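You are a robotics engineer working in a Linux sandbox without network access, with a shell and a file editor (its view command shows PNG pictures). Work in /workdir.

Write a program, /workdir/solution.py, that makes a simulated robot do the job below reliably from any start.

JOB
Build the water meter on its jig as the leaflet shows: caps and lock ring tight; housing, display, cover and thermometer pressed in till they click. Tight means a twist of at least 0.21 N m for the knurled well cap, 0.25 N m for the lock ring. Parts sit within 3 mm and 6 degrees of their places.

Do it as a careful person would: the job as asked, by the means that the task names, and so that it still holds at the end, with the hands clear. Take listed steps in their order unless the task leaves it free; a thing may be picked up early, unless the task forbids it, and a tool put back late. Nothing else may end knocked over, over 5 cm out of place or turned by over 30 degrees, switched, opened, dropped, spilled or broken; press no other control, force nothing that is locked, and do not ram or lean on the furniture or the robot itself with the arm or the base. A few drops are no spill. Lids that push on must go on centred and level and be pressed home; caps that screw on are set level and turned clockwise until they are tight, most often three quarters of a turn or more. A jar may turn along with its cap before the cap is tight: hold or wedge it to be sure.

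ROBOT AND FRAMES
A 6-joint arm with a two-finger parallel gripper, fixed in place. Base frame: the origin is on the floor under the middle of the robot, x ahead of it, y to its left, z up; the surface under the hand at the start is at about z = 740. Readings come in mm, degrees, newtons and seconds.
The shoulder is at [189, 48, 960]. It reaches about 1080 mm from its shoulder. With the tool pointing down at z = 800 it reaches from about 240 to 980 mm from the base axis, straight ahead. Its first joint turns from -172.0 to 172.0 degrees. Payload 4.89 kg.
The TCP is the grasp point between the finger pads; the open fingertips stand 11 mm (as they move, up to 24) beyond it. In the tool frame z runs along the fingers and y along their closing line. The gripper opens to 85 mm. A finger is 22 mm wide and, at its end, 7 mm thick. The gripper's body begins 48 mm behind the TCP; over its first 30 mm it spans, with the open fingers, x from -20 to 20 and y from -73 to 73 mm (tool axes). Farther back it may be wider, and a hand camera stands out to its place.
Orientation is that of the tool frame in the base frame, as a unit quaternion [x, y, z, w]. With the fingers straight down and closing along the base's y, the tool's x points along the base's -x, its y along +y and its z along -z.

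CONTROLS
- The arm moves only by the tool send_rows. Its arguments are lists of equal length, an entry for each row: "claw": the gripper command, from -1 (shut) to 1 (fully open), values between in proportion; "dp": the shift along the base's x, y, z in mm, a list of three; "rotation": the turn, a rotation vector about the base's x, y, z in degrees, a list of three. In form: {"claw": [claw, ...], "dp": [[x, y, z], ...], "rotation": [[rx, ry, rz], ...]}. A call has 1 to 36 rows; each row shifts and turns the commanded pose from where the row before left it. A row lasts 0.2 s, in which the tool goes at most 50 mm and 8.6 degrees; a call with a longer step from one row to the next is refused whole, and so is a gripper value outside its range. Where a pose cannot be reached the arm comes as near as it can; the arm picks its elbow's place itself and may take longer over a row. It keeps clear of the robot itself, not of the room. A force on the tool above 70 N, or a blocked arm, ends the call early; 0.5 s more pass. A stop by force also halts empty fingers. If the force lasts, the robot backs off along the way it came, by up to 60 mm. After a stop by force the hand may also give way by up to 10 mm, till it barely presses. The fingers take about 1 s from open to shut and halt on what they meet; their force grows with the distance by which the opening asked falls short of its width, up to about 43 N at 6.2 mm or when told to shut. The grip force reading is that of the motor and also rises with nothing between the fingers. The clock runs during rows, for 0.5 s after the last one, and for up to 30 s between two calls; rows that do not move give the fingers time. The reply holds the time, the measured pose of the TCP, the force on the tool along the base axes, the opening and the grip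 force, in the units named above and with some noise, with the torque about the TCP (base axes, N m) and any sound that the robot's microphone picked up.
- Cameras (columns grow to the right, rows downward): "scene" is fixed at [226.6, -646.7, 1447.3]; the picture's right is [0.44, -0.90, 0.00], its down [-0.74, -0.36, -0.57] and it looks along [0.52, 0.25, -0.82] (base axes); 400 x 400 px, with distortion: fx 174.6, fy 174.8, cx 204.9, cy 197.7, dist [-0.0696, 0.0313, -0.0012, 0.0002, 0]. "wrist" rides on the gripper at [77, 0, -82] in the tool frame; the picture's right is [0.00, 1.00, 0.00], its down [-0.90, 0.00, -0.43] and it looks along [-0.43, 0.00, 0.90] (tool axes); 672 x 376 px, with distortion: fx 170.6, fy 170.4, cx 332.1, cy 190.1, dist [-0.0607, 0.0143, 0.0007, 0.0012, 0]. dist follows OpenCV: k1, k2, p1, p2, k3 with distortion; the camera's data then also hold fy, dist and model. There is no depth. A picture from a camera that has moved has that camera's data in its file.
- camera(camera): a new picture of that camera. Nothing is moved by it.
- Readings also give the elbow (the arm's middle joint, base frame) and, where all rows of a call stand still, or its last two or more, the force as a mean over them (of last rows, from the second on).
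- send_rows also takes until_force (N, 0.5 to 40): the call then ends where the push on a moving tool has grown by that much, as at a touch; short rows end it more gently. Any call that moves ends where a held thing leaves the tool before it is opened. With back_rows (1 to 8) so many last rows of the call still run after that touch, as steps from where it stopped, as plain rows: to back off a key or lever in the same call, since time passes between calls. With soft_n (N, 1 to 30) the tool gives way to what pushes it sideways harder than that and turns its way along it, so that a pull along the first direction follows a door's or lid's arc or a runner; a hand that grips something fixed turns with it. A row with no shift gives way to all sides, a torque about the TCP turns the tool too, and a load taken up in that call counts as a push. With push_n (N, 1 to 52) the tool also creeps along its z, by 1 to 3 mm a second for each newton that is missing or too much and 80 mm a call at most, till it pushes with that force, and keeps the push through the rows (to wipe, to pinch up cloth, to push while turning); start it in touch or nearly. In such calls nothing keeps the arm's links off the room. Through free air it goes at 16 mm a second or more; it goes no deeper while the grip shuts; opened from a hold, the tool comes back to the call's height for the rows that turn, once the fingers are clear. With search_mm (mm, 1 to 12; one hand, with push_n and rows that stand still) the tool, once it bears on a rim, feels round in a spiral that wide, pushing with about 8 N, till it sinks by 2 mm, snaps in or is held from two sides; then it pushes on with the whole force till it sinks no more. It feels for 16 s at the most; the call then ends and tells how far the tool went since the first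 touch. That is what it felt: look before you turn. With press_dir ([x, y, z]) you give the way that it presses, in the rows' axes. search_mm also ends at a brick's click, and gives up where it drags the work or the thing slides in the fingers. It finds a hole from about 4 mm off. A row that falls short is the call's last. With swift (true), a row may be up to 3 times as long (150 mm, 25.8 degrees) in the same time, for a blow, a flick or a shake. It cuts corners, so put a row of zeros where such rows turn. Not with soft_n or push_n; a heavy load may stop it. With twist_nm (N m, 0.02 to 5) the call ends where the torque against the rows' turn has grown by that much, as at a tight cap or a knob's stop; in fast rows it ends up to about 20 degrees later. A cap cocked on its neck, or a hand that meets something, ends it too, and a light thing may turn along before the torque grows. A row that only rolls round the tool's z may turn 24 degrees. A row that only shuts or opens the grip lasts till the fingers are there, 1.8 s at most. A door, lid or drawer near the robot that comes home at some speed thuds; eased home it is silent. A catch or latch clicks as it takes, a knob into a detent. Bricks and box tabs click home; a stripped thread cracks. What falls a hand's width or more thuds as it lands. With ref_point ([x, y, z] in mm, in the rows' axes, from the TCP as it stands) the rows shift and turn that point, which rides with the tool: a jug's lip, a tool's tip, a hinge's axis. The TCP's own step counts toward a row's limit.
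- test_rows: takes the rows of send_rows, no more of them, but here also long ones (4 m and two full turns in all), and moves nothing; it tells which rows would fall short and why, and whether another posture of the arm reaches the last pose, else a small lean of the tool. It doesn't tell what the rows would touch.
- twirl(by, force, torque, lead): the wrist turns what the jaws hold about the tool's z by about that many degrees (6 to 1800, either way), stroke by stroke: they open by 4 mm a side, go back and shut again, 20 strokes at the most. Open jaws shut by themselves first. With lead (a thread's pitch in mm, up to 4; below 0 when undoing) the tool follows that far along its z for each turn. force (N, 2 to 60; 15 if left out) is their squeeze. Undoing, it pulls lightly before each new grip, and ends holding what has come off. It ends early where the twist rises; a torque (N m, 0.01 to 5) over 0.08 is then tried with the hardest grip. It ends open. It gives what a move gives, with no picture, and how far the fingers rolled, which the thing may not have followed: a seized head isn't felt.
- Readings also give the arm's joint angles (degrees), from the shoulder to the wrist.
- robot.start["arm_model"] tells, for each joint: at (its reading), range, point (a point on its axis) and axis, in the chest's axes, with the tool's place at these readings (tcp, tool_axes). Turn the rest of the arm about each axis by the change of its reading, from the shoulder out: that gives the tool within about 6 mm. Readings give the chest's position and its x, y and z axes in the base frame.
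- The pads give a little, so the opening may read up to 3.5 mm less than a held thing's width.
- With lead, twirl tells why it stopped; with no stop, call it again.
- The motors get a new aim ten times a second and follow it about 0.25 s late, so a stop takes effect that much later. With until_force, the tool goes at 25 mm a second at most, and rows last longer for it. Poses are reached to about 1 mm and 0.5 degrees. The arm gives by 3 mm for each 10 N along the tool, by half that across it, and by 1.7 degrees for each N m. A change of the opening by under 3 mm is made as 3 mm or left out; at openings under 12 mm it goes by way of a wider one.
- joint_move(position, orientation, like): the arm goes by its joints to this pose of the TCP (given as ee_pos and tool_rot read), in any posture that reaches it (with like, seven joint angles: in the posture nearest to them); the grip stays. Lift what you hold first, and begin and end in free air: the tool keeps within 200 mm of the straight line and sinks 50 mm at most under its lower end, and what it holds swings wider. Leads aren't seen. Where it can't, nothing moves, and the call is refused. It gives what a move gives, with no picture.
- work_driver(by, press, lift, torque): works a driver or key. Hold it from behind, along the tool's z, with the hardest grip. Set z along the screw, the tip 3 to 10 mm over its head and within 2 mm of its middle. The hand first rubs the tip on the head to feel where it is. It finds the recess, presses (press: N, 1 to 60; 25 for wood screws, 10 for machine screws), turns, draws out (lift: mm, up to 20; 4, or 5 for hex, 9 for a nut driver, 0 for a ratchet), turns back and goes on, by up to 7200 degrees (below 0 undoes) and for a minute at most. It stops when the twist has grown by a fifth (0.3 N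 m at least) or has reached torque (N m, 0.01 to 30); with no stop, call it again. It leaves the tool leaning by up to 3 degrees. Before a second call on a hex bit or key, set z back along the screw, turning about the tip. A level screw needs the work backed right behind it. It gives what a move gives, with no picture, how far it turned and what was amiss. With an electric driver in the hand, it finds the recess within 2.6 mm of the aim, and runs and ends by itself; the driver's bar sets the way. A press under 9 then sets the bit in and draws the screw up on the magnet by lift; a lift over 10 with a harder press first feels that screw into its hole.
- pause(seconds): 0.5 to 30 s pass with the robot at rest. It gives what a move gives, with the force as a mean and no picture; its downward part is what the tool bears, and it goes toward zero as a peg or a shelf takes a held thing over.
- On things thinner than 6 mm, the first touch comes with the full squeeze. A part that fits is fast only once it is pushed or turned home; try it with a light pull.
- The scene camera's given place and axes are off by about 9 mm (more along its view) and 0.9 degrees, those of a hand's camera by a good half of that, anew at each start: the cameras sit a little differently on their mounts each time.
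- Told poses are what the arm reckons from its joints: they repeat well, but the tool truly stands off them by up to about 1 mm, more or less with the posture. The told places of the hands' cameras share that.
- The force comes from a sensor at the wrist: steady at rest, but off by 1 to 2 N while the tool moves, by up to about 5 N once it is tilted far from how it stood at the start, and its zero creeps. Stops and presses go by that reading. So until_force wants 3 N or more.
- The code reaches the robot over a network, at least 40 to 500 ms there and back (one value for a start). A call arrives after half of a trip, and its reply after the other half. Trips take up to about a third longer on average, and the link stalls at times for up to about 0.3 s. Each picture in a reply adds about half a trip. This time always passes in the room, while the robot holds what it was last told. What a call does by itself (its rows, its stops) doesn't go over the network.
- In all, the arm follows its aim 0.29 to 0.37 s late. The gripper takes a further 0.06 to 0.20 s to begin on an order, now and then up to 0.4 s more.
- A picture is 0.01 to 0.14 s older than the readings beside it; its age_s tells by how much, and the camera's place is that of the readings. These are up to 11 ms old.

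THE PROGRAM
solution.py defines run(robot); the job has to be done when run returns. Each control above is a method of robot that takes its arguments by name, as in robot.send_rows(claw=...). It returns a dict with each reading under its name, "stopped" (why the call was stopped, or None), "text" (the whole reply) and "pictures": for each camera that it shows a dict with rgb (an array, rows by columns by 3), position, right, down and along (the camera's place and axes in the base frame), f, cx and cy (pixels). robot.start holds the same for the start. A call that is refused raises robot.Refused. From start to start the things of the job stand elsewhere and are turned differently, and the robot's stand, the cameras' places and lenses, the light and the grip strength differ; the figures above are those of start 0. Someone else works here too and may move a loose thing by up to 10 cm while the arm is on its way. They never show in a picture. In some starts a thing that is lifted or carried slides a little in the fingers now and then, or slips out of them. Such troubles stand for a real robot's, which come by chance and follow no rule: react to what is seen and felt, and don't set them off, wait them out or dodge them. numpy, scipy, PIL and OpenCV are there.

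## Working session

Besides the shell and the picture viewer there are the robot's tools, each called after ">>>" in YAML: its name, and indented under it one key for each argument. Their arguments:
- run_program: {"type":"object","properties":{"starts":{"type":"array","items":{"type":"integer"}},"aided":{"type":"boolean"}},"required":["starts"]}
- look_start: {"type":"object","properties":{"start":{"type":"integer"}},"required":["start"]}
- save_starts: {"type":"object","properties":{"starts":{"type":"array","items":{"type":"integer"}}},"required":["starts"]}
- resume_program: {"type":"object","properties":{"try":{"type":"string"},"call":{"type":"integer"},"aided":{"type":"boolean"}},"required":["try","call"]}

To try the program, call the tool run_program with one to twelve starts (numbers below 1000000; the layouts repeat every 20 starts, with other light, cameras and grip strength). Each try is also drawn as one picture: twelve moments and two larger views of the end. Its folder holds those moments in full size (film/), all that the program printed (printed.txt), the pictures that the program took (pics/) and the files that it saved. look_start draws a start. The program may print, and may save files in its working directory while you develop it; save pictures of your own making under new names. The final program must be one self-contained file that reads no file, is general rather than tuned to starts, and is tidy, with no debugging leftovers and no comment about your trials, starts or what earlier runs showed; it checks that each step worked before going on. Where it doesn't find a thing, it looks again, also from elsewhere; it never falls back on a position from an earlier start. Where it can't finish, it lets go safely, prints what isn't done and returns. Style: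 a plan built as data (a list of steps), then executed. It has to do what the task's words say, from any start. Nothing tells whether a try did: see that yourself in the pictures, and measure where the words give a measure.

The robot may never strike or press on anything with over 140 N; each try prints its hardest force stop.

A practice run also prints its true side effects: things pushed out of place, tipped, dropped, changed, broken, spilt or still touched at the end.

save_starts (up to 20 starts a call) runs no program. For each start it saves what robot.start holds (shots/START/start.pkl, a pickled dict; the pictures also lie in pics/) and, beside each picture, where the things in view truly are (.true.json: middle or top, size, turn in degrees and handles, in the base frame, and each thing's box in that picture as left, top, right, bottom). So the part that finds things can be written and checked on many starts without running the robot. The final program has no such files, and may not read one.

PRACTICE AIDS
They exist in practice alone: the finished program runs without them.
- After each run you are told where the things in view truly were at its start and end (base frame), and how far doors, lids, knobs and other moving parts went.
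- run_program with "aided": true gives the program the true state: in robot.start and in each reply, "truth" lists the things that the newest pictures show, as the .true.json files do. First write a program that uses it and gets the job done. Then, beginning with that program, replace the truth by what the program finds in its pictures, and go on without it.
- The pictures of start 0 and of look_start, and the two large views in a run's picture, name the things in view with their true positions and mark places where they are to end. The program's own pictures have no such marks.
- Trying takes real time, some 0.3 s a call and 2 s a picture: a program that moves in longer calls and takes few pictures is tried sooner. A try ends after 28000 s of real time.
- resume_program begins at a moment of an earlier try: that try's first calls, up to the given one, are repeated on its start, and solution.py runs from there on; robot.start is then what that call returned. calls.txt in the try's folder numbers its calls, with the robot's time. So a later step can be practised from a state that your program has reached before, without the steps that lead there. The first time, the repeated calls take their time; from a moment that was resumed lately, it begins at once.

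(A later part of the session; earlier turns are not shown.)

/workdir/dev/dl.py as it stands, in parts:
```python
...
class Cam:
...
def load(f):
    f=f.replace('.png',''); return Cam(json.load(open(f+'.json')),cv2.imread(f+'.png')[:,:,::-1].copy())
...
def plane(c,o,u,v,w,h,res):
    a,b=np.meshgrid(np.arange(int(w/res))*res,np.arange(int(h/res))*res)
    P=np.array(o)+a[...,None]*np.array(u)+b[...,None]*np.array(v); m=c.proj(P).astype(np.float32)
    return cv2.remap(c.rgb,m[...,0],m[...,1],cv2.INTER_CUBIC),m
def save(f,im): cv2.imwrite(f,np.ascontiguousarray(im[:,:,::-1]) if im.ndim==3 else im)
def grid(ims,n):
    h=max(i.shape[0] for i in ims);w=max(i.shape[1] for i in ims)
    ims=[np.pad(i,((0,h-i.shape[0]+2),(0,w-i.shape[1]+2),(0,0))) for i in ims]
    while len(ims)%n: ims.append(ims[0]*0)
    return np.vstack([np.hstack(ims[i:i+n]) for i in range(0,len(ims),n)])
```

View /workdir/dev/leaf0.png

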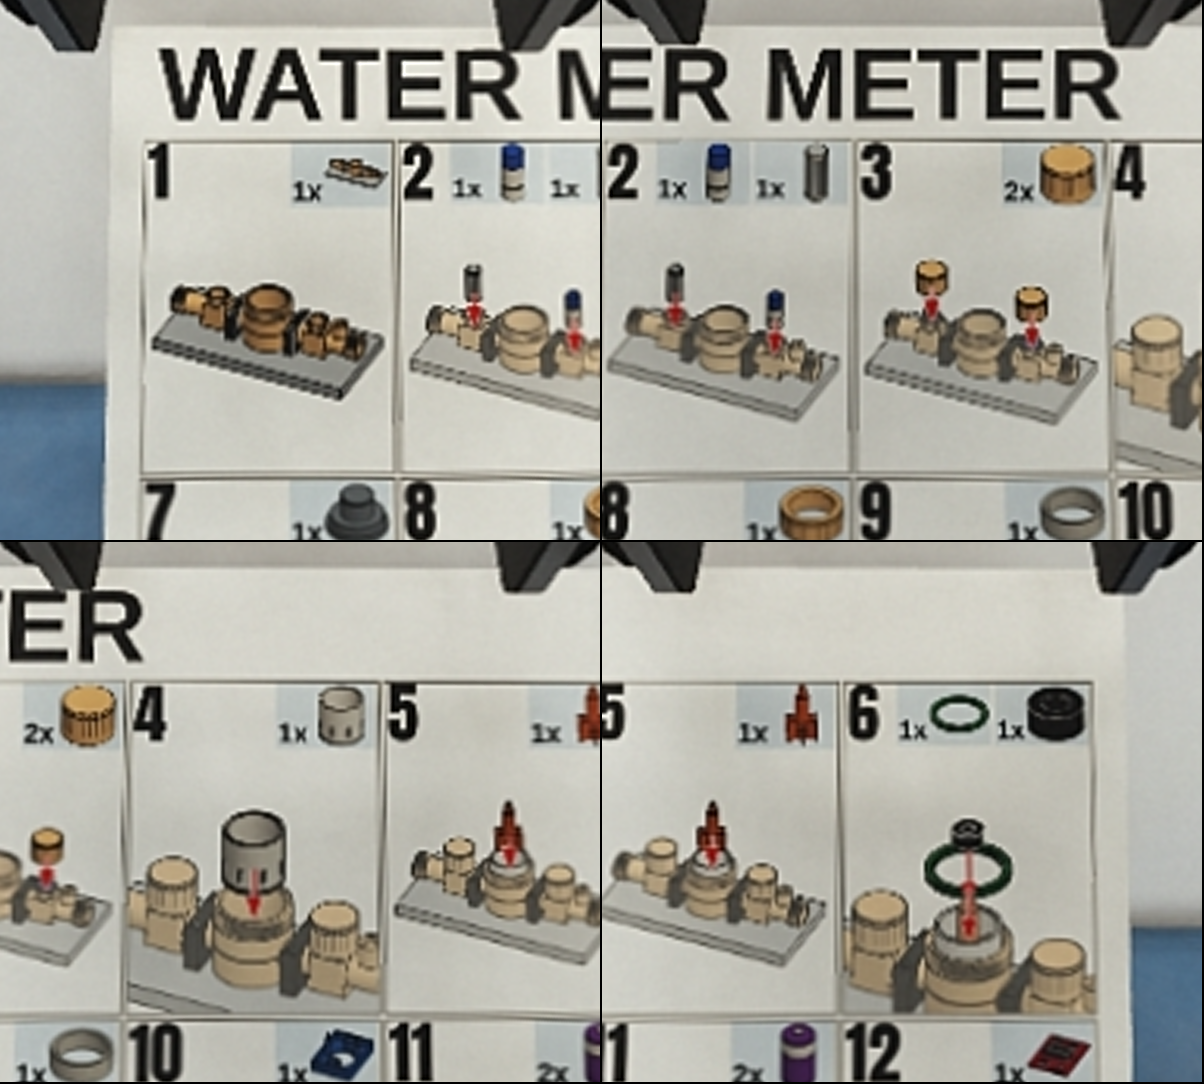

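View /workdir/dev/leaf1.png

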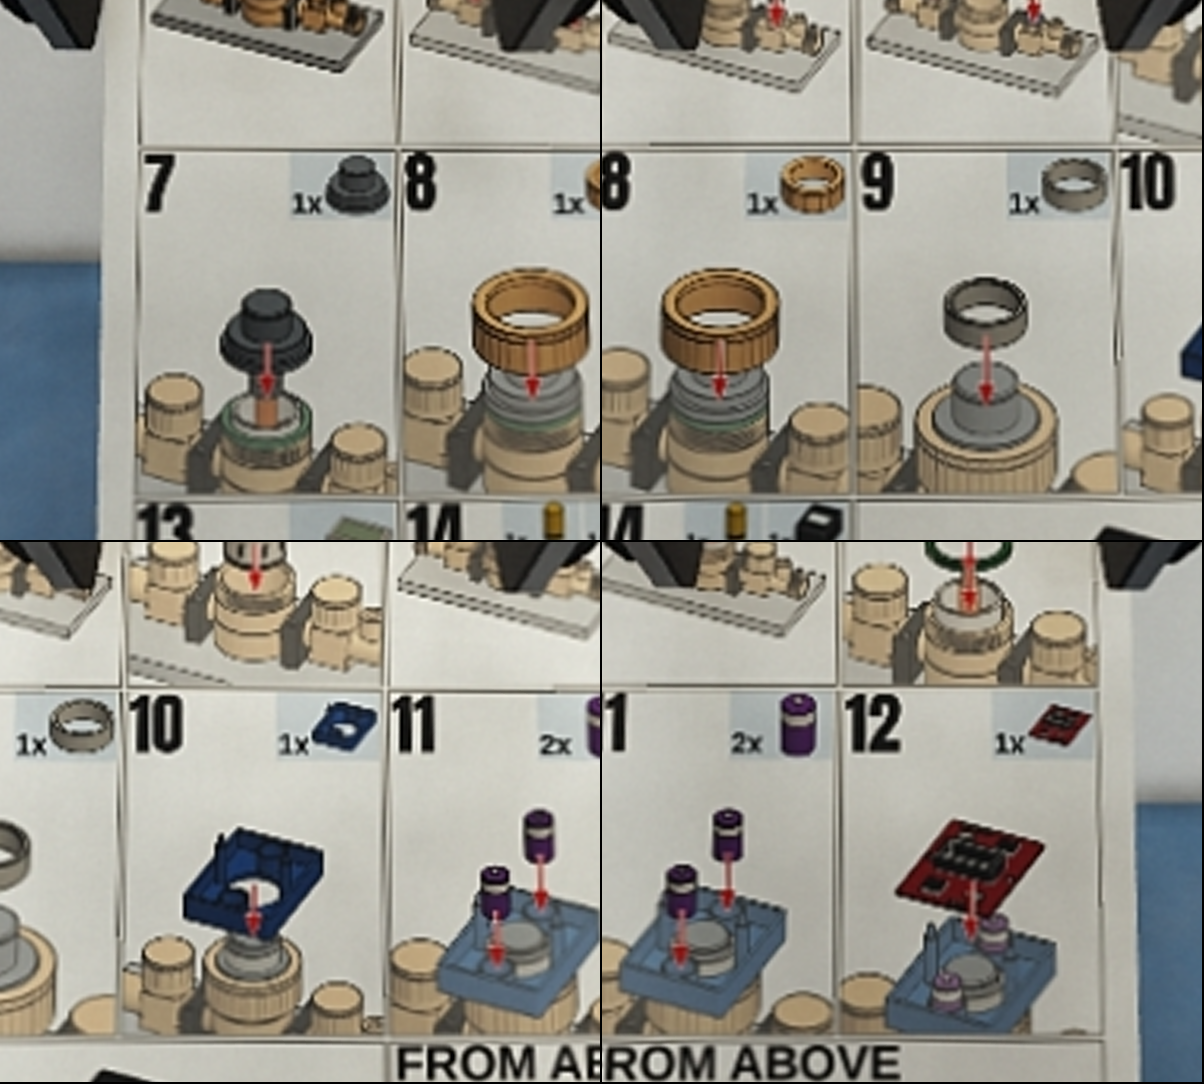

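View /workdir/dev/leaf2.png

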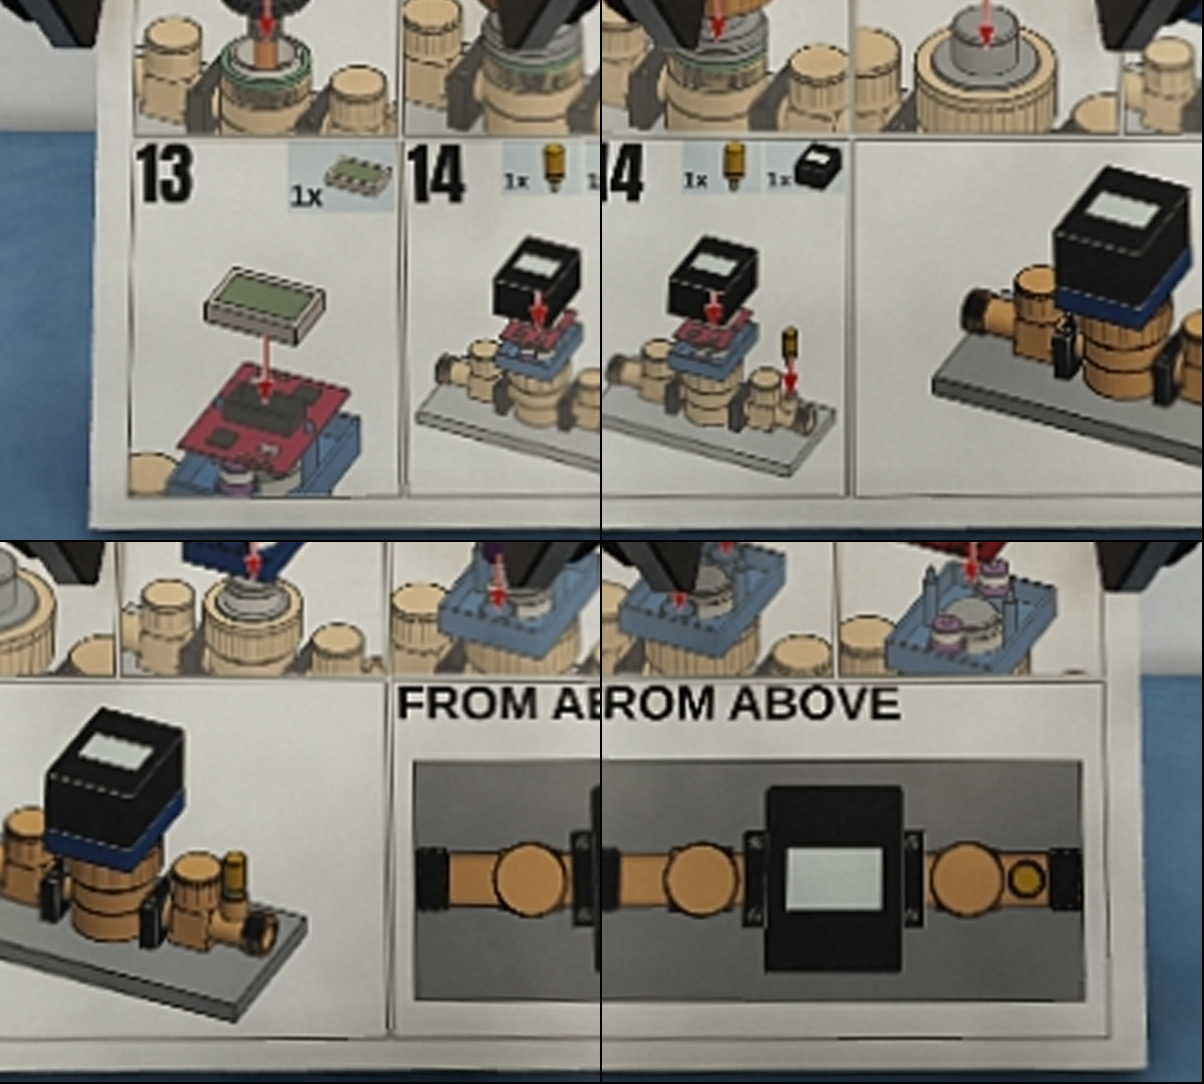

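```bash
cd /workdir/dev
python3 -c "
import json,numpy as np,collections
A=collections.defaultdict(list)
for s in range(20):
    T={}
    for c in ('scene','wrist'):
        for x in json.load(open(f'../shots/{s}/pics/000_{c}.true.json'))['things']: T[(x['name'],tuple(x['centre']))]=x
    for x in T.values(): A[x['name']].append((s,x))
for n,l in A.items():
    r=[np.hypot(x['centre'][0]-60,x['centre'][1]) for s,x in l]
    print(n,len(l),l[0][1]['size'],'tilts',collections.Counter(x['tilt'] for s,x in l),'foot',dict(collections.Counter(x['foot_top_z'][0] for s,x in l)),'r',int(min(r)),int(max(r)),'far',[(s,int(q)) for (s,x),q in zip(l,r) if q>890])
    if n[:4] in('head','mete','disp','plug'): print('    yaw',[(s,int(x['yaw'])) for s,x in l])
"
```

```text
mesh strainer 18 [15.0, 15.0, 38.0] tilts Counter({0: 18}) foot {744.0: 13, 740.0: 5} r 618 920 far [(9, 896), (13, 908), (15, 920), (19, 902)]
non-return cartridge 17 [15.0, 15.0, 38.0] tilts Counter({0: 17}) foot {744.0: 11, 740.0: 6} r 543 975 far [(19, 975)]
measuring chamber 20 [39.0, 39.0, 38.0] tilts Counter({0: 20}) foot {744.0: 20} r 584 886 far []
impeller 20 [30.0, 27.0, 54.0] tilts Counter({0: 20}) foot {744.0: 19, 740.0: 1} r 577 1010 far [(5, 1010), (9, 914), (19, 899)]
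drive magnet 20 [18.0, 18.0, 9.0] tilts Counter({0: 20}) foot {744.0: 13, 740.0: 7} r 437 662 far []
sealing bell 20 [50.0, 50.0, 31.0] tilts Counter({0: 20}) foot {744.0: 20} r 573 851 far []
shield ring 20 [34.0, 34.0, 12.0] tilts Counter({0: 20}) foot {744.0: 18, 740.0: 2} r 416 727 far []
lithium cell 36 [14.0, 14.0, 25.0] tilts Counter({0: 35, 90: 1}) foot {744.0: 18, 740.0: 17, 737.0: 1} r 365 811 far []
meter circuit board 20 [51.0, 68.0, 11.0] tilts Counter({0: 20}) foot {754.0: 20} r 419 669 far []
    yaw [(0, -136), (1, -135), (2, -135), (3, -125), (4, -133), (5, -135), (6, -133), (7, -135), (8, -140), (9, -124), (10, -139), (11, -135), (12, -136), (13, -139), (14, -139), (15, -138), (16, -135), (17, -132), (18, -135), (19, -135)]
knurled well cap 40 [31.0, 31.0, 22.0] tilts Counter({0: 40}) foot {744.0: 34, 740.0: 6} r 557 1019 far [(4, 946), (5, 942), (9, 926), (9, 993), (19, 1019)]
lock ring 20 [59.0, 59.0, 24.0] tilts Counter({0: 20}) foot {744.0: 20} r 499 825 far []
head housing 20 [58.0, 78.0, 38.0] tilts Counter({0: 20}) foot {744.0: 20} r 528 807 far []
    yaw [(0, -136), (1, -135), (2, -152), (3, -125), (4, -133), (5, -50), (6, -8), (7, -135), (8, -140), (9, -124), (10, -139), (11, -135), (12, -136), (13, -162), (14, -139), (15, -48), (16, -135), (17, 64), (18, -135), (19, -21)]
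display block 20 [44.0, 30.0, 17.0] tilts Counter({0: 14, 6: 4, 37: 2}) foot {744.0: 8, 740.0: 6, 738.0: 2, 739.0: 2, 734.0: 2} r 363 640 far []
    yaw [(0, 98), (1, -135), (2, -2), (3, -130), (4, -35), (5, -19), (6, -53), (7, 80), (8, 28), (9, 108), (10, 9), (11, 73), (12, -83), (13, 114), (14, -119), (15, -47), (16, 13), (17, 118), (18, -152), (19, 154)]
head cover 9 [58.0, 78.0, 40.0] tilts Counter({0: 9}) foot {744.0: 9} r 539 780 far []
    yaw [(0, -136), (1, -135), (2, -135), (9, -124), (10, -139), (11, -135), (14, -139), (16, -135), (18, -135)]
bowl seal 18 [50.0, 50.0, 5.0] tilts Counter({0: 18}) foot {750.0: 18} r 640 889 far []
plug-in thermometer 2 [14.0, 14.0, 38.0] tilts Counter({90: 1, 96: 1}) foot {744.0: 2} r 482 505 far []
    yaw [(1, -107), (14, -146)]
```

View /workdir/dev/w1.png

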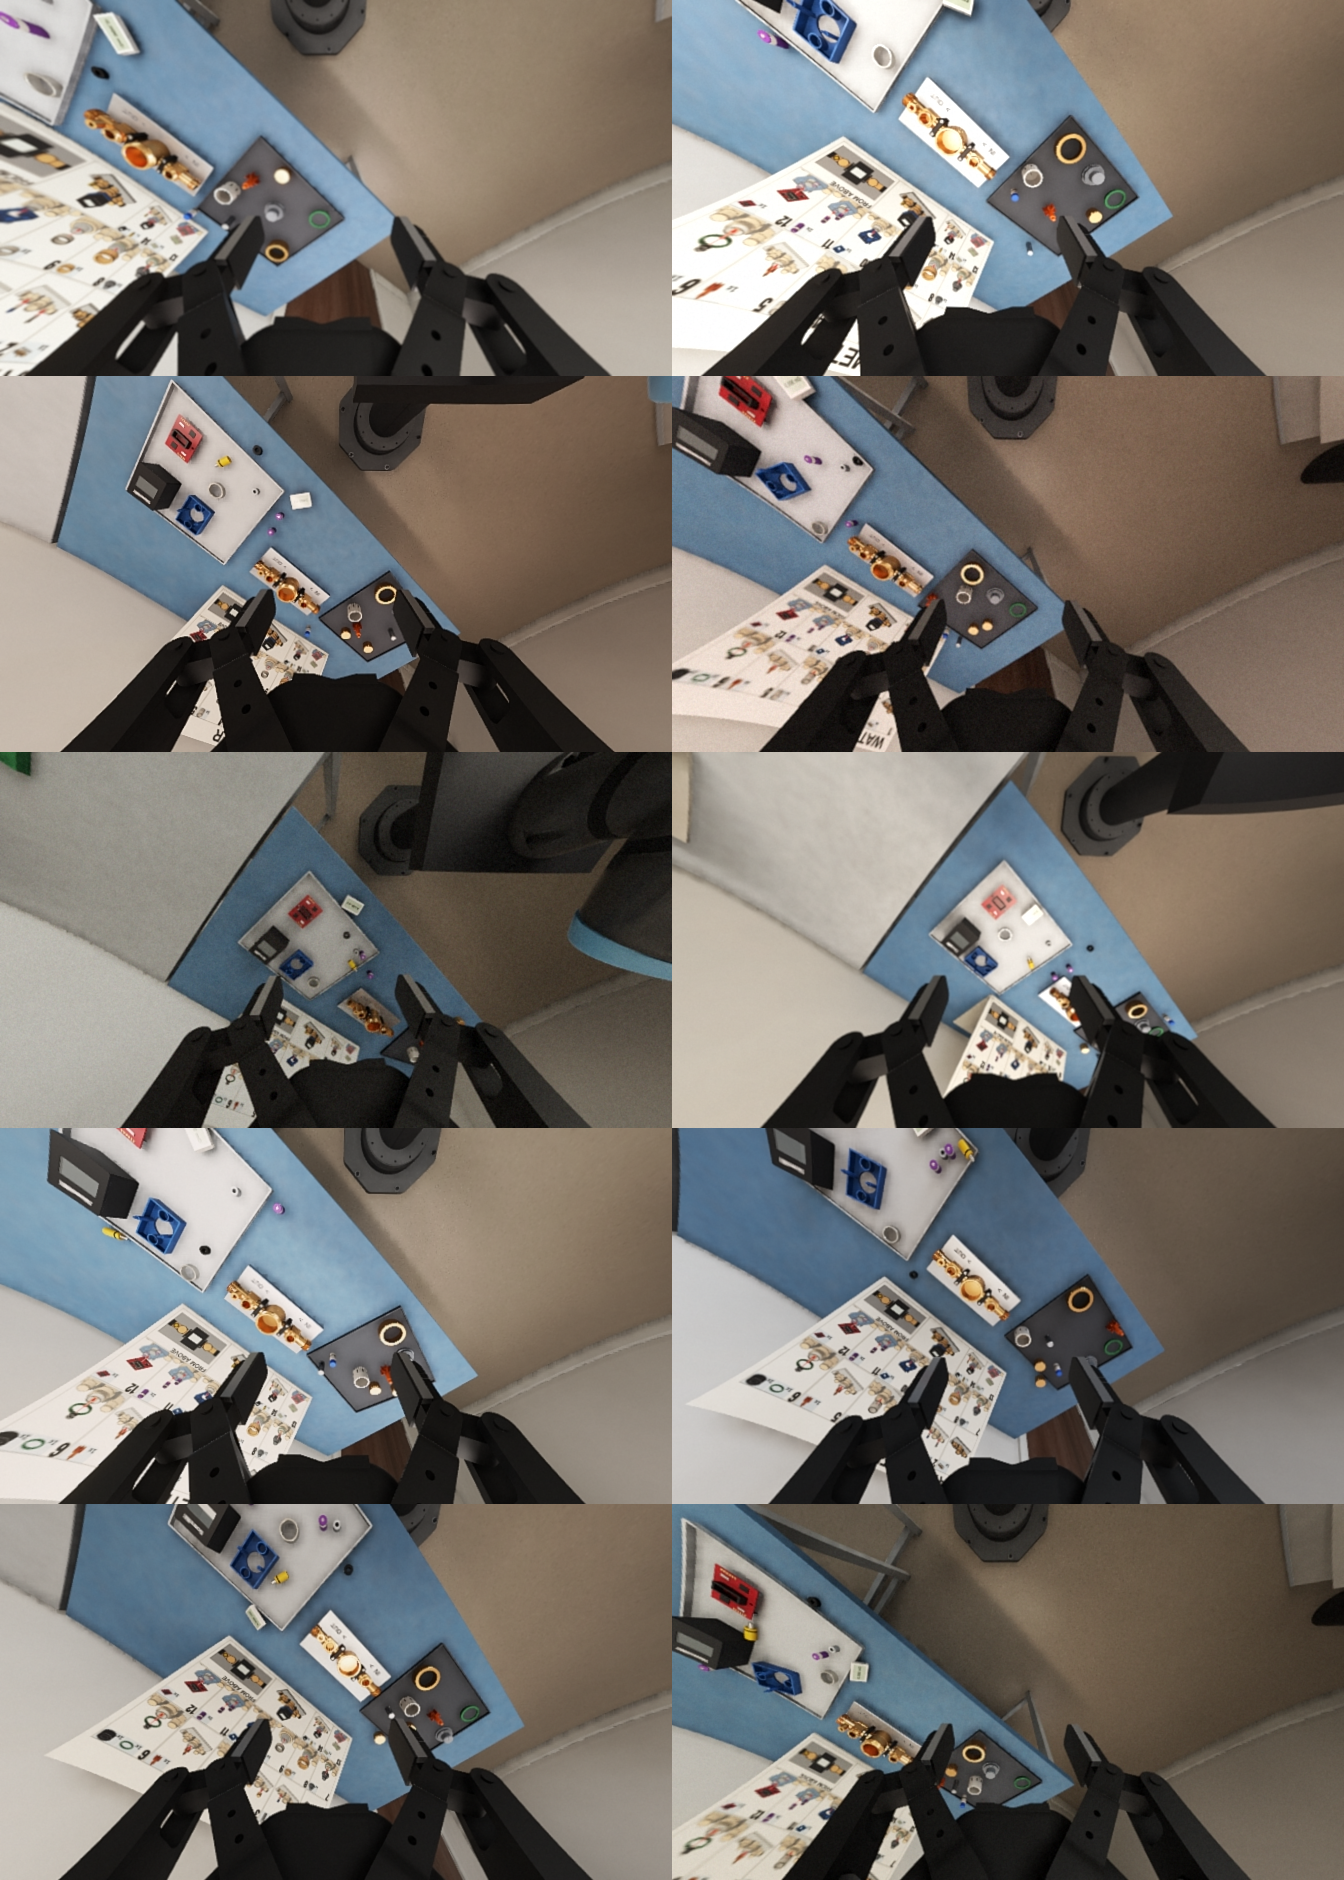

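```bash
cd /workdir; cat > dev/rb.py <<'EOF'
import numpy as np, time, pickle
from scipy.spatial.transform import Rotation as Rot
def down(yaw,tilt=0,roll=0):
    return Rot.from_euler('z',yaw,degrees=True)*Rot.from_euler('y',-tilt,degrees=True)*Rot.from_euler('x',roll,degrees=True)*Rot.from_quat([0,1,0,0])
class RB:
    def __init__(s,robot):
        s.robot=robot; s.r=robot.start; s.claw=1 if s.r.get('width',85)>84 else -1; s.log=[]; s.truth={}
        if 'pictures' in s.r and s.r['pictures'] and 'ee_pos' in s.r: s.log.append(dict(tag='start',r={k:v for k,v in s.r.items() if k!='pictures'},pic=s.r['pictures'].get('wrist')))
    @property
    def p(s): return np.array(s.r['ee_pos'])
    @property
    def R(s): return Rot.from_quat(s.r['tool_rot'])
    def show(s,tag,r):
        extra=[l for l in r['text'].split('\n') if not l.startswith(('clock','ee_pos','tool_rot','ft_','width','gripper_f','joint','elbow','chest'))]
        print(tag,'t',r['clock'],'p',r['ee_pos'],'F',r['ft_force'],'T',r['ft_torque'],'w',r['width'],'gf',r['gripper_force'],r['stopped'] or '',*extra)
    def rows(s,dp,rot=None,claw=None,tag='rows',**kw):
        if claw is None: claw=s.claw
        if np.isscalar(claw): claw=[claw]*len(dp)
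        s.claw=claw[-1]
        s.r=s.robot.send_rows(claw=[float(c) for c in claw],dp=np.array(dp,float).tolist(),rotation=np.array(rot if rot is not None else np.zeros((len(dp),3)),float).tolist(),**kw)
        if tag: s.show(tag,s.r)
        return s.r
    def go(s,p,R=None,claw=None,step=40,tag=None,still=1,**kw):
        d=np.array(p)-s.p; rv=np.degrees((R*s.R.inv()).as_rotvec()) if R is not None else np.zeros(3)
        n=int(max(1,np.ceil(np.linalg.norm(d)/step),np.ceil(np.linalg.norm(rv)/8)))
        return s.rows([d/n]*n+[np.zeros(3)]*still,[rv/n]*n+[np.zeros(3)]*still,claw,tag=tag,**kw)
    def pic(s,tag='',c='wrist'):
        r=s.robot.camera(camera=c); s.log.append(dict(tag=tag,r={k:v for k,v in s.r.items() if k!='pictures'},pic=r['pictures'][c],truth=r.get('truth')))
        for t in r.get('truth') or []: s.truth[(t['name'],)+tuple(np.round(np.array(t['centre'])/30))]=t
        return r
    def dump(s): pickle.dump(s.log,open('log.pkl','wb'))
EOF
cat > solution.py <<'EOF'
import sys; sys.path.insert(0,'/workdir/dev')
from rb import *
def run(robot):
    b=RB(robot); t0=time.time()
    f=np.array([.7071,-.7071,0]); l=np.array([.7071,.7071,0])
    b.go([560,-260,1000],down(-45)); b.pic('over')
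    b.go([420,-420,950],down(-45)); b.pic('over')
    b.go([740,-100,950],down(-45)); b.pic('over')
    b.go([600,-300,880],down(-45)); b.pic('over')
    for t in b.truth.values(): print(t)
    b.dump(); print(time.time()-t0)
EOF
```

```text
(no output)
```

>>> run_program:
  starts: [2]
  aided: true

```text
start 2: the program ran to its end; ended at 12 s after 8 calls; force stops 0; side effects: none; picture: runs/005_start2/film.png
truly, at the start (base frame, mm): mesh strainer middle [855.0, -152.0, 763.0], turned 140.0 degrees; non-return cartridge middle [864.0, -102.0, 763.0], turned -38.0 degrees; measuring chamber middle [775.0, -156.0, 763.0], turned -103.0 degrees; impeller middle [812.0, -60.0, 771.0], turned -140.0 degrees; drive magnet middle [543.0, -398.0, 744.0], turned 120.0 degrees; sealing bell middle [813.0, -224.0, 759.0], turned 20.0 degrees; shield ring middle [425.0, -465.0, 750.0], turned -122.0 degrees; lithium cell middle [555.0, -572.0, 753.0], turned -7.0 degrees; lithium cell middle [396.0, -328.0, 753.0], turned -71.0 degrees; meter circuit board middle [334.0, -507.0, 759.0], turned -135.0 degrees; knurled well cap middle [873.0, -12.0, 755.0], turned -139.0 degrees; knurled well cap middle [748.0, -20.0, 755.0], turned 12.0 degrees; lock ring middle [684.0, -96.0, 756.0], turned -130.0 degrees; head housing middle [503.0, -519.0, 763.0], turned -152.0 degrees; display block middle [472.0, -407.0, 752.0], turned -2.0 degrees; head cover middle [423.0, -595.0, 764.0], turned -135.0 degrees
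truly, at the end (base frame, mm): mesh strainer middle [855.0, -152.0, 763.0], turned 140.0 degrees; non-return cartridge middle [864.0, -102.0, 763.0], turned -38.0 degrees; measuring chamber middle [775.0, -156.0, 763.0], turned -103.0 degrees; impeller middle [812.0, -60.0, 771.0], turned -140.0 degrees; drive magnet middle [543.0, -398.0, 744.0], turned 120.0 degrees; bowl seal middle [800.0, 42.0, 752.0], turned -130.0 degrees; sealing bell middle [813.0, -224.0, 759.0], turned 20.0 degrees; shield ring middle [425.0, -465.0, 750.0], turned -122.0 degrees; lithium cell middle [555.0, -572.0, 753.0], turned -7.0 degrees; lithium cell middle [396.0, -328.0, 753.0], turned -71.0 degrees; meter circuit board middle [334.0, -507.0, 759.0], turned -135.0 degrees; knurled well cap middle [873.0, -12.0, 755.0], turned -139.0 degrees; knurled well cap middle [748.0, -20.0, 755.0], turned 12.0 degrees; lock ring middle [684.0, -96.0, 756.0], turned -130.0 degrees; head housing middle [503.0, -519.0, 763.0], turned -152.0 degrees; display block middle [472.0, -407.0, 752.0], turned -2.0 degrees
{'name': 'mesh strainer', 'centre': [855.0, -152.0, 763.0], 'size': [15.0, 15.0, 38.0], 'yaw': 140.0, 'tilt': 0, 'foot_top_z': [744.0, 782.0]}
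{'name': 'non-return cartridge', 'centre': [864.0, -102.0, 763.0], 'size': [15.0, 15.0, 38.0], 'yaw': -38.0, 'tilt': 0, 'foot_top_z': [744.0, 782.0]}
{'name': 'measuring chamber', 'centre': [775.0, -156.0, 763.0], 'size': [39.0, 39.0, 38.0], 'yaw': -103.0, 'tilt': 0, 'foot_top_z': [744.0, 782.0]}
{'name': 'impeller', 'centre': [812.0, -60.0, 771.0], 'size': [30.0, 27.0, 54.0], 'yaw': -140.0, 'tilt': 0, 'foot_top_z': [744.0, 798.0]}
{'name': 'drive magnet', 'centre': [543.0, -398.0, 744.0], 'size': [18.0, 18.0, 9.0], 'yaw': 120.0, 'tilt': 0, 'foot_top_z': [740.0, 749.0]}
{'name': 'bowl seal', 'centre': [800.0, 42.0, 752.0], 'size': [50.0, 50.0, 5.0], 'yaw': -130.0, 'tilt': 0, 'foot_top_z': [750.0, 755.0]}
{'name': 'sealing bell', 'centre': [813.0, -224.0, 759.0], 'size': [50.0, 50.0, 31.0], 'yaw': 20.0, 'tilt': 0, 'foot_top_z': [744.0, 775.0]}
{'name': 'shield ring', 'centre': [425.0, -465.0, 750.0], 'size': [34.0, 34.0, 12.0], 'yaw': -122.0, 'tilt': 0, 'foot_top_z': [744.0, 756.0]}
{'name': 'lithium cell', 'centre': [555.0, -572.0, 753.0], 'size': [14.0, 14.0, 25.0], 'yaw': -7.0, 'tilt': 0, 'foot_top_z': [740.0, 765.0]}
{'name': 'lithium cell', 'centre': [396.0, -328.0, 753.0], 'size': [14.0, 14.0, 25.0], 'yaw': -71.0, 'tilt': 0, 'foot_top_z': [740.0, 765.0]}
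{'name': 'meter circuit board', 'centre': [334.0, -507.0, 759.0], 'size': [51.0, 68.0, 11.0], 'yaw': -135.0, 'tilt': 0, 'foot_top_z': [754.0, 765.0]}
{'name': 'knurled well cap', 'centre': [873.0, -12.0, 755.0], 'size': [31.0, 31.0, 22.0], 'yaw': -139.0, 'tilt': 0, 'foot_top_z': [744.0, 766.0]}
{'name': 'knurled well cap', 'centre': [748.0, -20.0, 755.0], 'size': [31.0, 31.0, 22.0], 'yaw': 12.0, 'tilt': 0, 'foot_top_z': [744.0, 766.0]}
{'name': 'lock ring', 'centre': [684.0, -96.0, 756.0], 'size': [59.0, 59.0, 24.0], 'yaw': -130.0, 'tilt': 0, 'foot_top_z': [744.0, 768.0]}
{'name': 'head housing', 'centre': [503.0, -519.0, 763.0], 'size': [58.0, 78.0, 38.0], 'yaw': -152.0, 'tilt': 0, 'foot_top_z': [744.0, 782.0]}
{'name': 'display block', 'centre': [472.0, -407.0, 752.0], 'size': [44.0, 30.0, 17.0], 'yaw': -2.0, 'tilt': 0, 'foot_top_z': [744.0, 761.0]}
26.319278240203857
```

```bash
cd /workdir/dev; cat >> dl.py <<'EOF'
import pickle
from scipy.spatial.transform import Rotation as Rot
def loadlog(run):
    L=pickle.load(open(glob.glob(f'/workdir/runs/{run:03d}_*/log.pkl')[0],'rb'))
    for e in L:
        if e['pic'] is not None: e['cam']=Cam(e['pic'],e['pic']['rgb'])
    return L
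EOF
python3 -c "
from dl import *
L=loadlog(5)
np.set_printoptions(precision=3,suppress=True)
for e in L:
    R=Rot.from_quat(e['r']['tool_rot']).as_matrix();c=e['cam']
    print((c.p-e['r']['ee_pos'])@R,(c.R@R).ravel())
f=np.array([.7071,-.7071,0]); l=np.array([.7071,.7071,0])
ims=[plane(L[k]['cam'],np.array([640,-330,742])+f*250+l*450,-l,-f,900,480,0.75)[0] for k in (1,4)]
save('a.png',grid(ims,1))
"
```

```text
[ 77.4  -0.3 -81.8] [ 0.     1.    -0.    -0.903  0.    -0.429 -0.429  0.     0.903]
[ 76.931  -0.339 -82.001] [ 0.001  1.     0.001 -0.904  0.001 -0.429 -0.429 -0.001  0.904]
[ 76.941  -0.401 -81.958] [ 0.001  1.     0.    -0.903  0.001 -0.43  -0.43   0.     0.903]
[ 77.142  -0.557 -81.842] [ 0.     1.     0.002 -0.902  0.001 -0.431 -0.431 -0.001  0.902]
[ 77.101  -0.122 -82.176] [ 0.001  1.    -0.    -0.903  0.    -0.43  -0.43   0.     0.903]
```

View /workdir/dev/a.png

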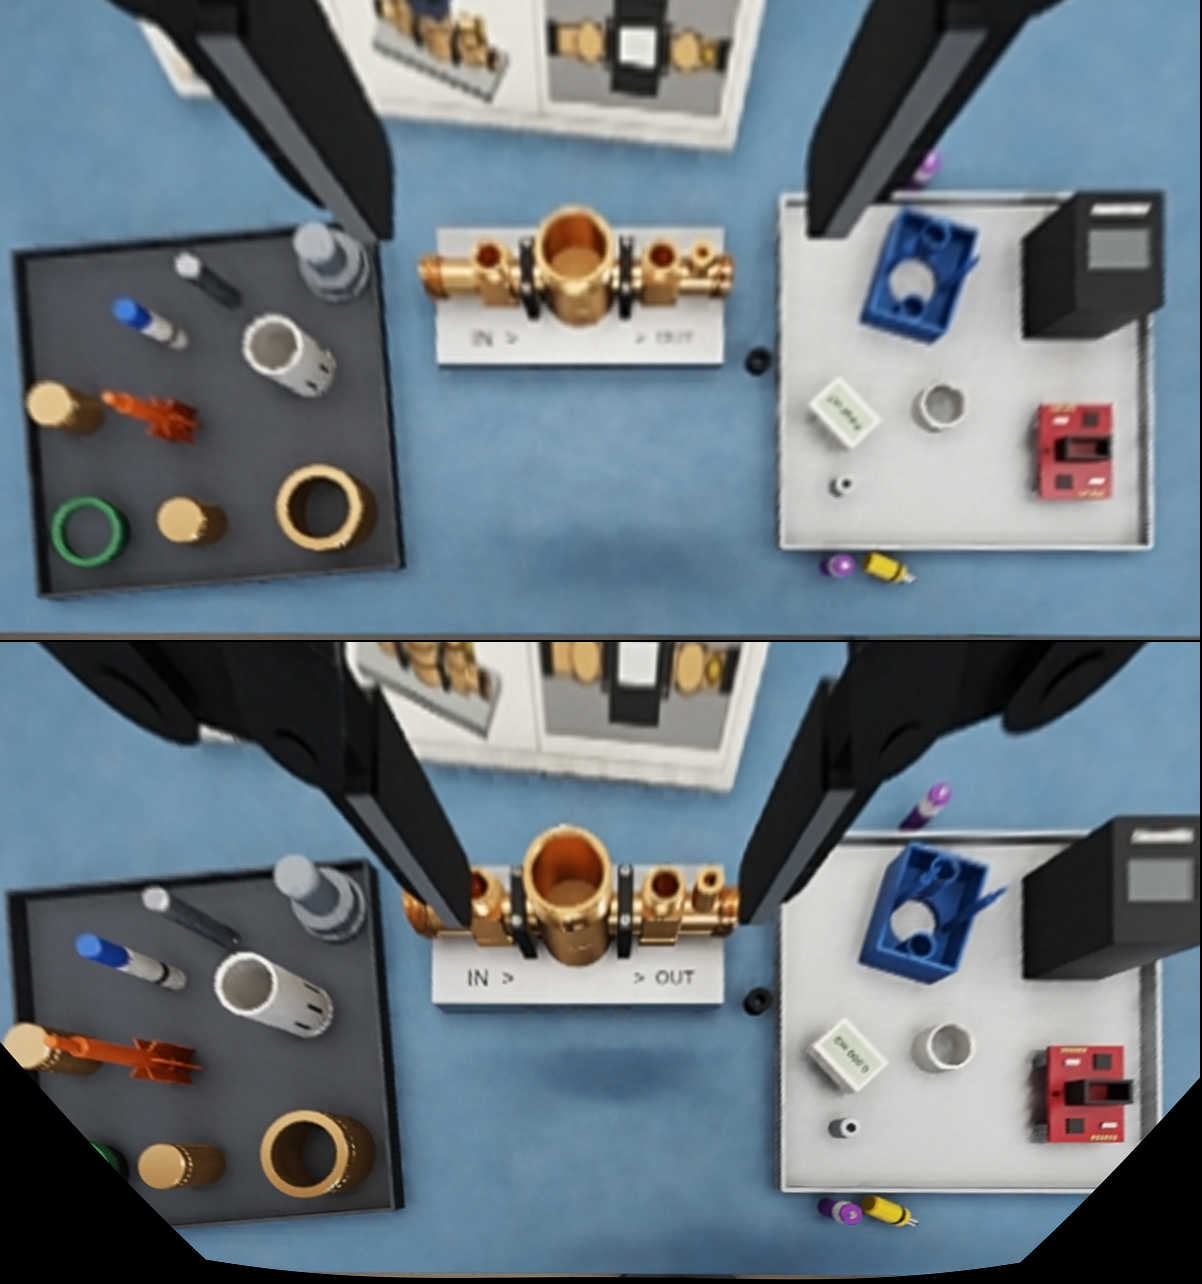

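```bash
cd /workdir; cat > solution.py <<'EOF'
import sys; sys.path.insert(0,'/workdir/dev')
from rb import *
def run(robot):
    b=RB(robot); t0=time.time()
    f=np.array([.7071,-.7071,0]); l=np.array([.7071,.7071,0]); Z=np.array([0,0,1.])
    J=np.array([640,-330,0])+f*30+l*16
    b.go([560,-260,1000],down(-45))
    for yaw,tilt,z,ahead in ((-45,0,900,0),(-45,0,850,60),(-45,15,850,90),(-45,45,845,30),(-120,0,850,40),(-120,30,850,40),(30,0,850,40),(30,30,850,40),(-45,0,835,0)):
        d=np.array([np.cos(np.radians(yaw)),np.sin(np.radians(yaw)),0])
        b.go(J+Z*z+d*ahead,down(yaw,tilt)); b.pic('jig')
    for s in (-70,70):
        b.go(J+Z*830+f*75+l*s,down(-45,10)); b.pic('jig')
        b.go(J+Z*835+f*40+l*s,down(-45,45)); b.pic('jig')
    P=dict(bell=(813,-224),strainer=(855,-152),chamber=(775,-156),cart=(864,-102),impeller=(812,-60),cap=(748,-20),seal=(800,42),lock=(684,-96),magnet=(543,-398),display=(472,-407),therm=(375,-350),shield=(425,-465),board=(334,-507),cover=(423,-595),housing=(503,-519))
    for n,p in P.items():
        p=np.array([*p,0.]); z=835 if n in('impeller','bell','strainer','chamber','cart','cap','magnet') else 820
        b.go(p+Z*z+f*85,down(-45,15)); b.pic(n)
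        b.go(p+Z*z+f*35,down(-45,45)); b.pic(n)
    b.dump(); print(time.time()-t0)
EOF
```

```text
(no output)
```

>>> run_program:
  starts: [2]

```text
start 2: the program ran to its end; ended at 109 s after 87 calls; force stops 0; side effects: none; picture: runs/006_start2/film.png
truly, at the start (base frame, mm): mesh strainer middle [855.0, -152.0, 763.0], turned 140.0 degrees; non-return cartridge middle [864.0, -102.0, 763.0], turned -38.0 degrees; measuring chamber middle [775.0, -156.0, 763.0], turned -103.0 degrees; impeller middle [812.0, -60.0, 771.0], turned -140.0 degrees; drive magnet middle [543.0, -398.0, 744.0], turned 120.0 degrees; sealing bell middle [813.0, -224.0, 759.0], turned 20.0 degrees; shield ring middle [425.0, -465.0, 750.0], turned -122.0 degrees; lithium cell middle [555.0, -572.0, 753.0], turned -7.0 degrees; lithium cell middle [396.0, -328.0, 753.0], turned -71.0 degrees; meter circuit board middle [334.0, -507.0, 759.0], turned -135.0 degrees; knurled well cap middle [873.0, -12.0, 755.0], turned -139.0 degrees; knurled well cap middle [748.0, -20.0, 755.0], turned 12.0 degrees; lock ring middle [684.0, -96.0, 756.0], turned -130.0 degrees; head housing middle [503.0, -519.0, 763.0], turned -152.0 degrees; display block middle [472.0, -407.0, 752.0], turned -2.0 degrees; head cover middle [423.0, -595.0, 764.0], turned -135.0 degrees
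truly, at the end (base frame, mm): measuring chamber middle [775.0, -156.0, 763.0], turned -103.0 degrees; impeller middle [812.0, -60.0, 771.0], turned -140.0 degrees; drive magnet middle [543.0, -398.0, 744.0], turned 120.0 degrees; sealing bell middle [813.0, -224.0, 759.0], turned 20.0 degrees; shield ring middle [425.0, -465.0, 750.0], turned -122.0 degrees; lithium cell middle [555.0, -572.0, 753.0], turned -7.0 degrees; lithium cell middle [396.0, -328.0, 753.0], turned -71.0 degrees; meter circuit board middle [334.0, -507.0, 759.0], turned -135.0 degrees; knurled well cap middle [873.0, -12.0, 755.0], turned -139.0 degrees; knurled well cap middle [748.0, -20.0, 755.0], turned 12.0 degrees; lock ring middle [684.0, -96.0, 756.0], turned -130.0 degrees; head housing middle [503.0, -519.0, 763.0], turned -152.0 degrees; display block middle [472.0, -407.0, 752.0], turned -2.0 degrees; head cover middle [423.0, -595.0, 764.0], turned -135.0 degrees; plug-in thermometer middle [364.0, -356.0, 747.0], turned 112.0 degrees; head parts tray middle [430.0, -496.0, 748.0], turned -135.0 degrees
261.7196969985962
```

```bash
cd /workdir/dev; cat >> dl.py <<'EOF'
def virt(c,P,size,res,up=(0,0,1)):
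    """virtual pinhole view centred on P"""
    P=np.array(P,float);d=P-c.p;d/=np.linalg.norm(d)
    u=np.cross(d,up);u/=np.linalg.norm(u);v=np.cross(d,u)
    w,h=(size,size) if np.isscalar(size) else size
    return plane(c,P-u*w/2-v*h/2,u,v,w,h,res)[0]
EOF
python3 -c "
from dl import *
L=loadlog(6)
f=np.array([.7071,-.7071,0]); l=np.array([.7071,.7071,0])
P=dict(bell=(813,-224,759),strainer=(855,-152,763),chamber=(775,-156,763),cart=(864,-102,763),impeller=(812,-60,771),cap=(748,-20,755),seal=(800,42,752),lock=(684,-96,756),magnet=(543,-398,744),display=(472,-407,752),therm=(375,-345,747),shield=(425,-465,750),board=(334,-507,759),cover=(423,-595,764),housing=(503,-519,763))
ims=[virt(e['cam'],P[e['tag']],75,0.25,f+[0,0,1]) for e in L if e['tag'] in P and e['tag'] not in('board','cover','housing')]
save('a.png',grid(ims,6))
ims=[virt(e['cam'],P[e['tag']],120,0.25,f+[0,0,1]) for e in L if e['tag'] in('board','cover','housing')]
save('b.png',grid(ims[::2]+ims[1::2],3))
J=np.array([640,-330,780])+f*30+l*16
ims=[virt(e['cam'],J,(260,130),0.3,f+[0,0,1]) for e in L if e['tag']=='jig']
save('c.png',grid([ims[i] for i in (1,2,3,8,11,12)],2))
"
```

```text
(no output)
```

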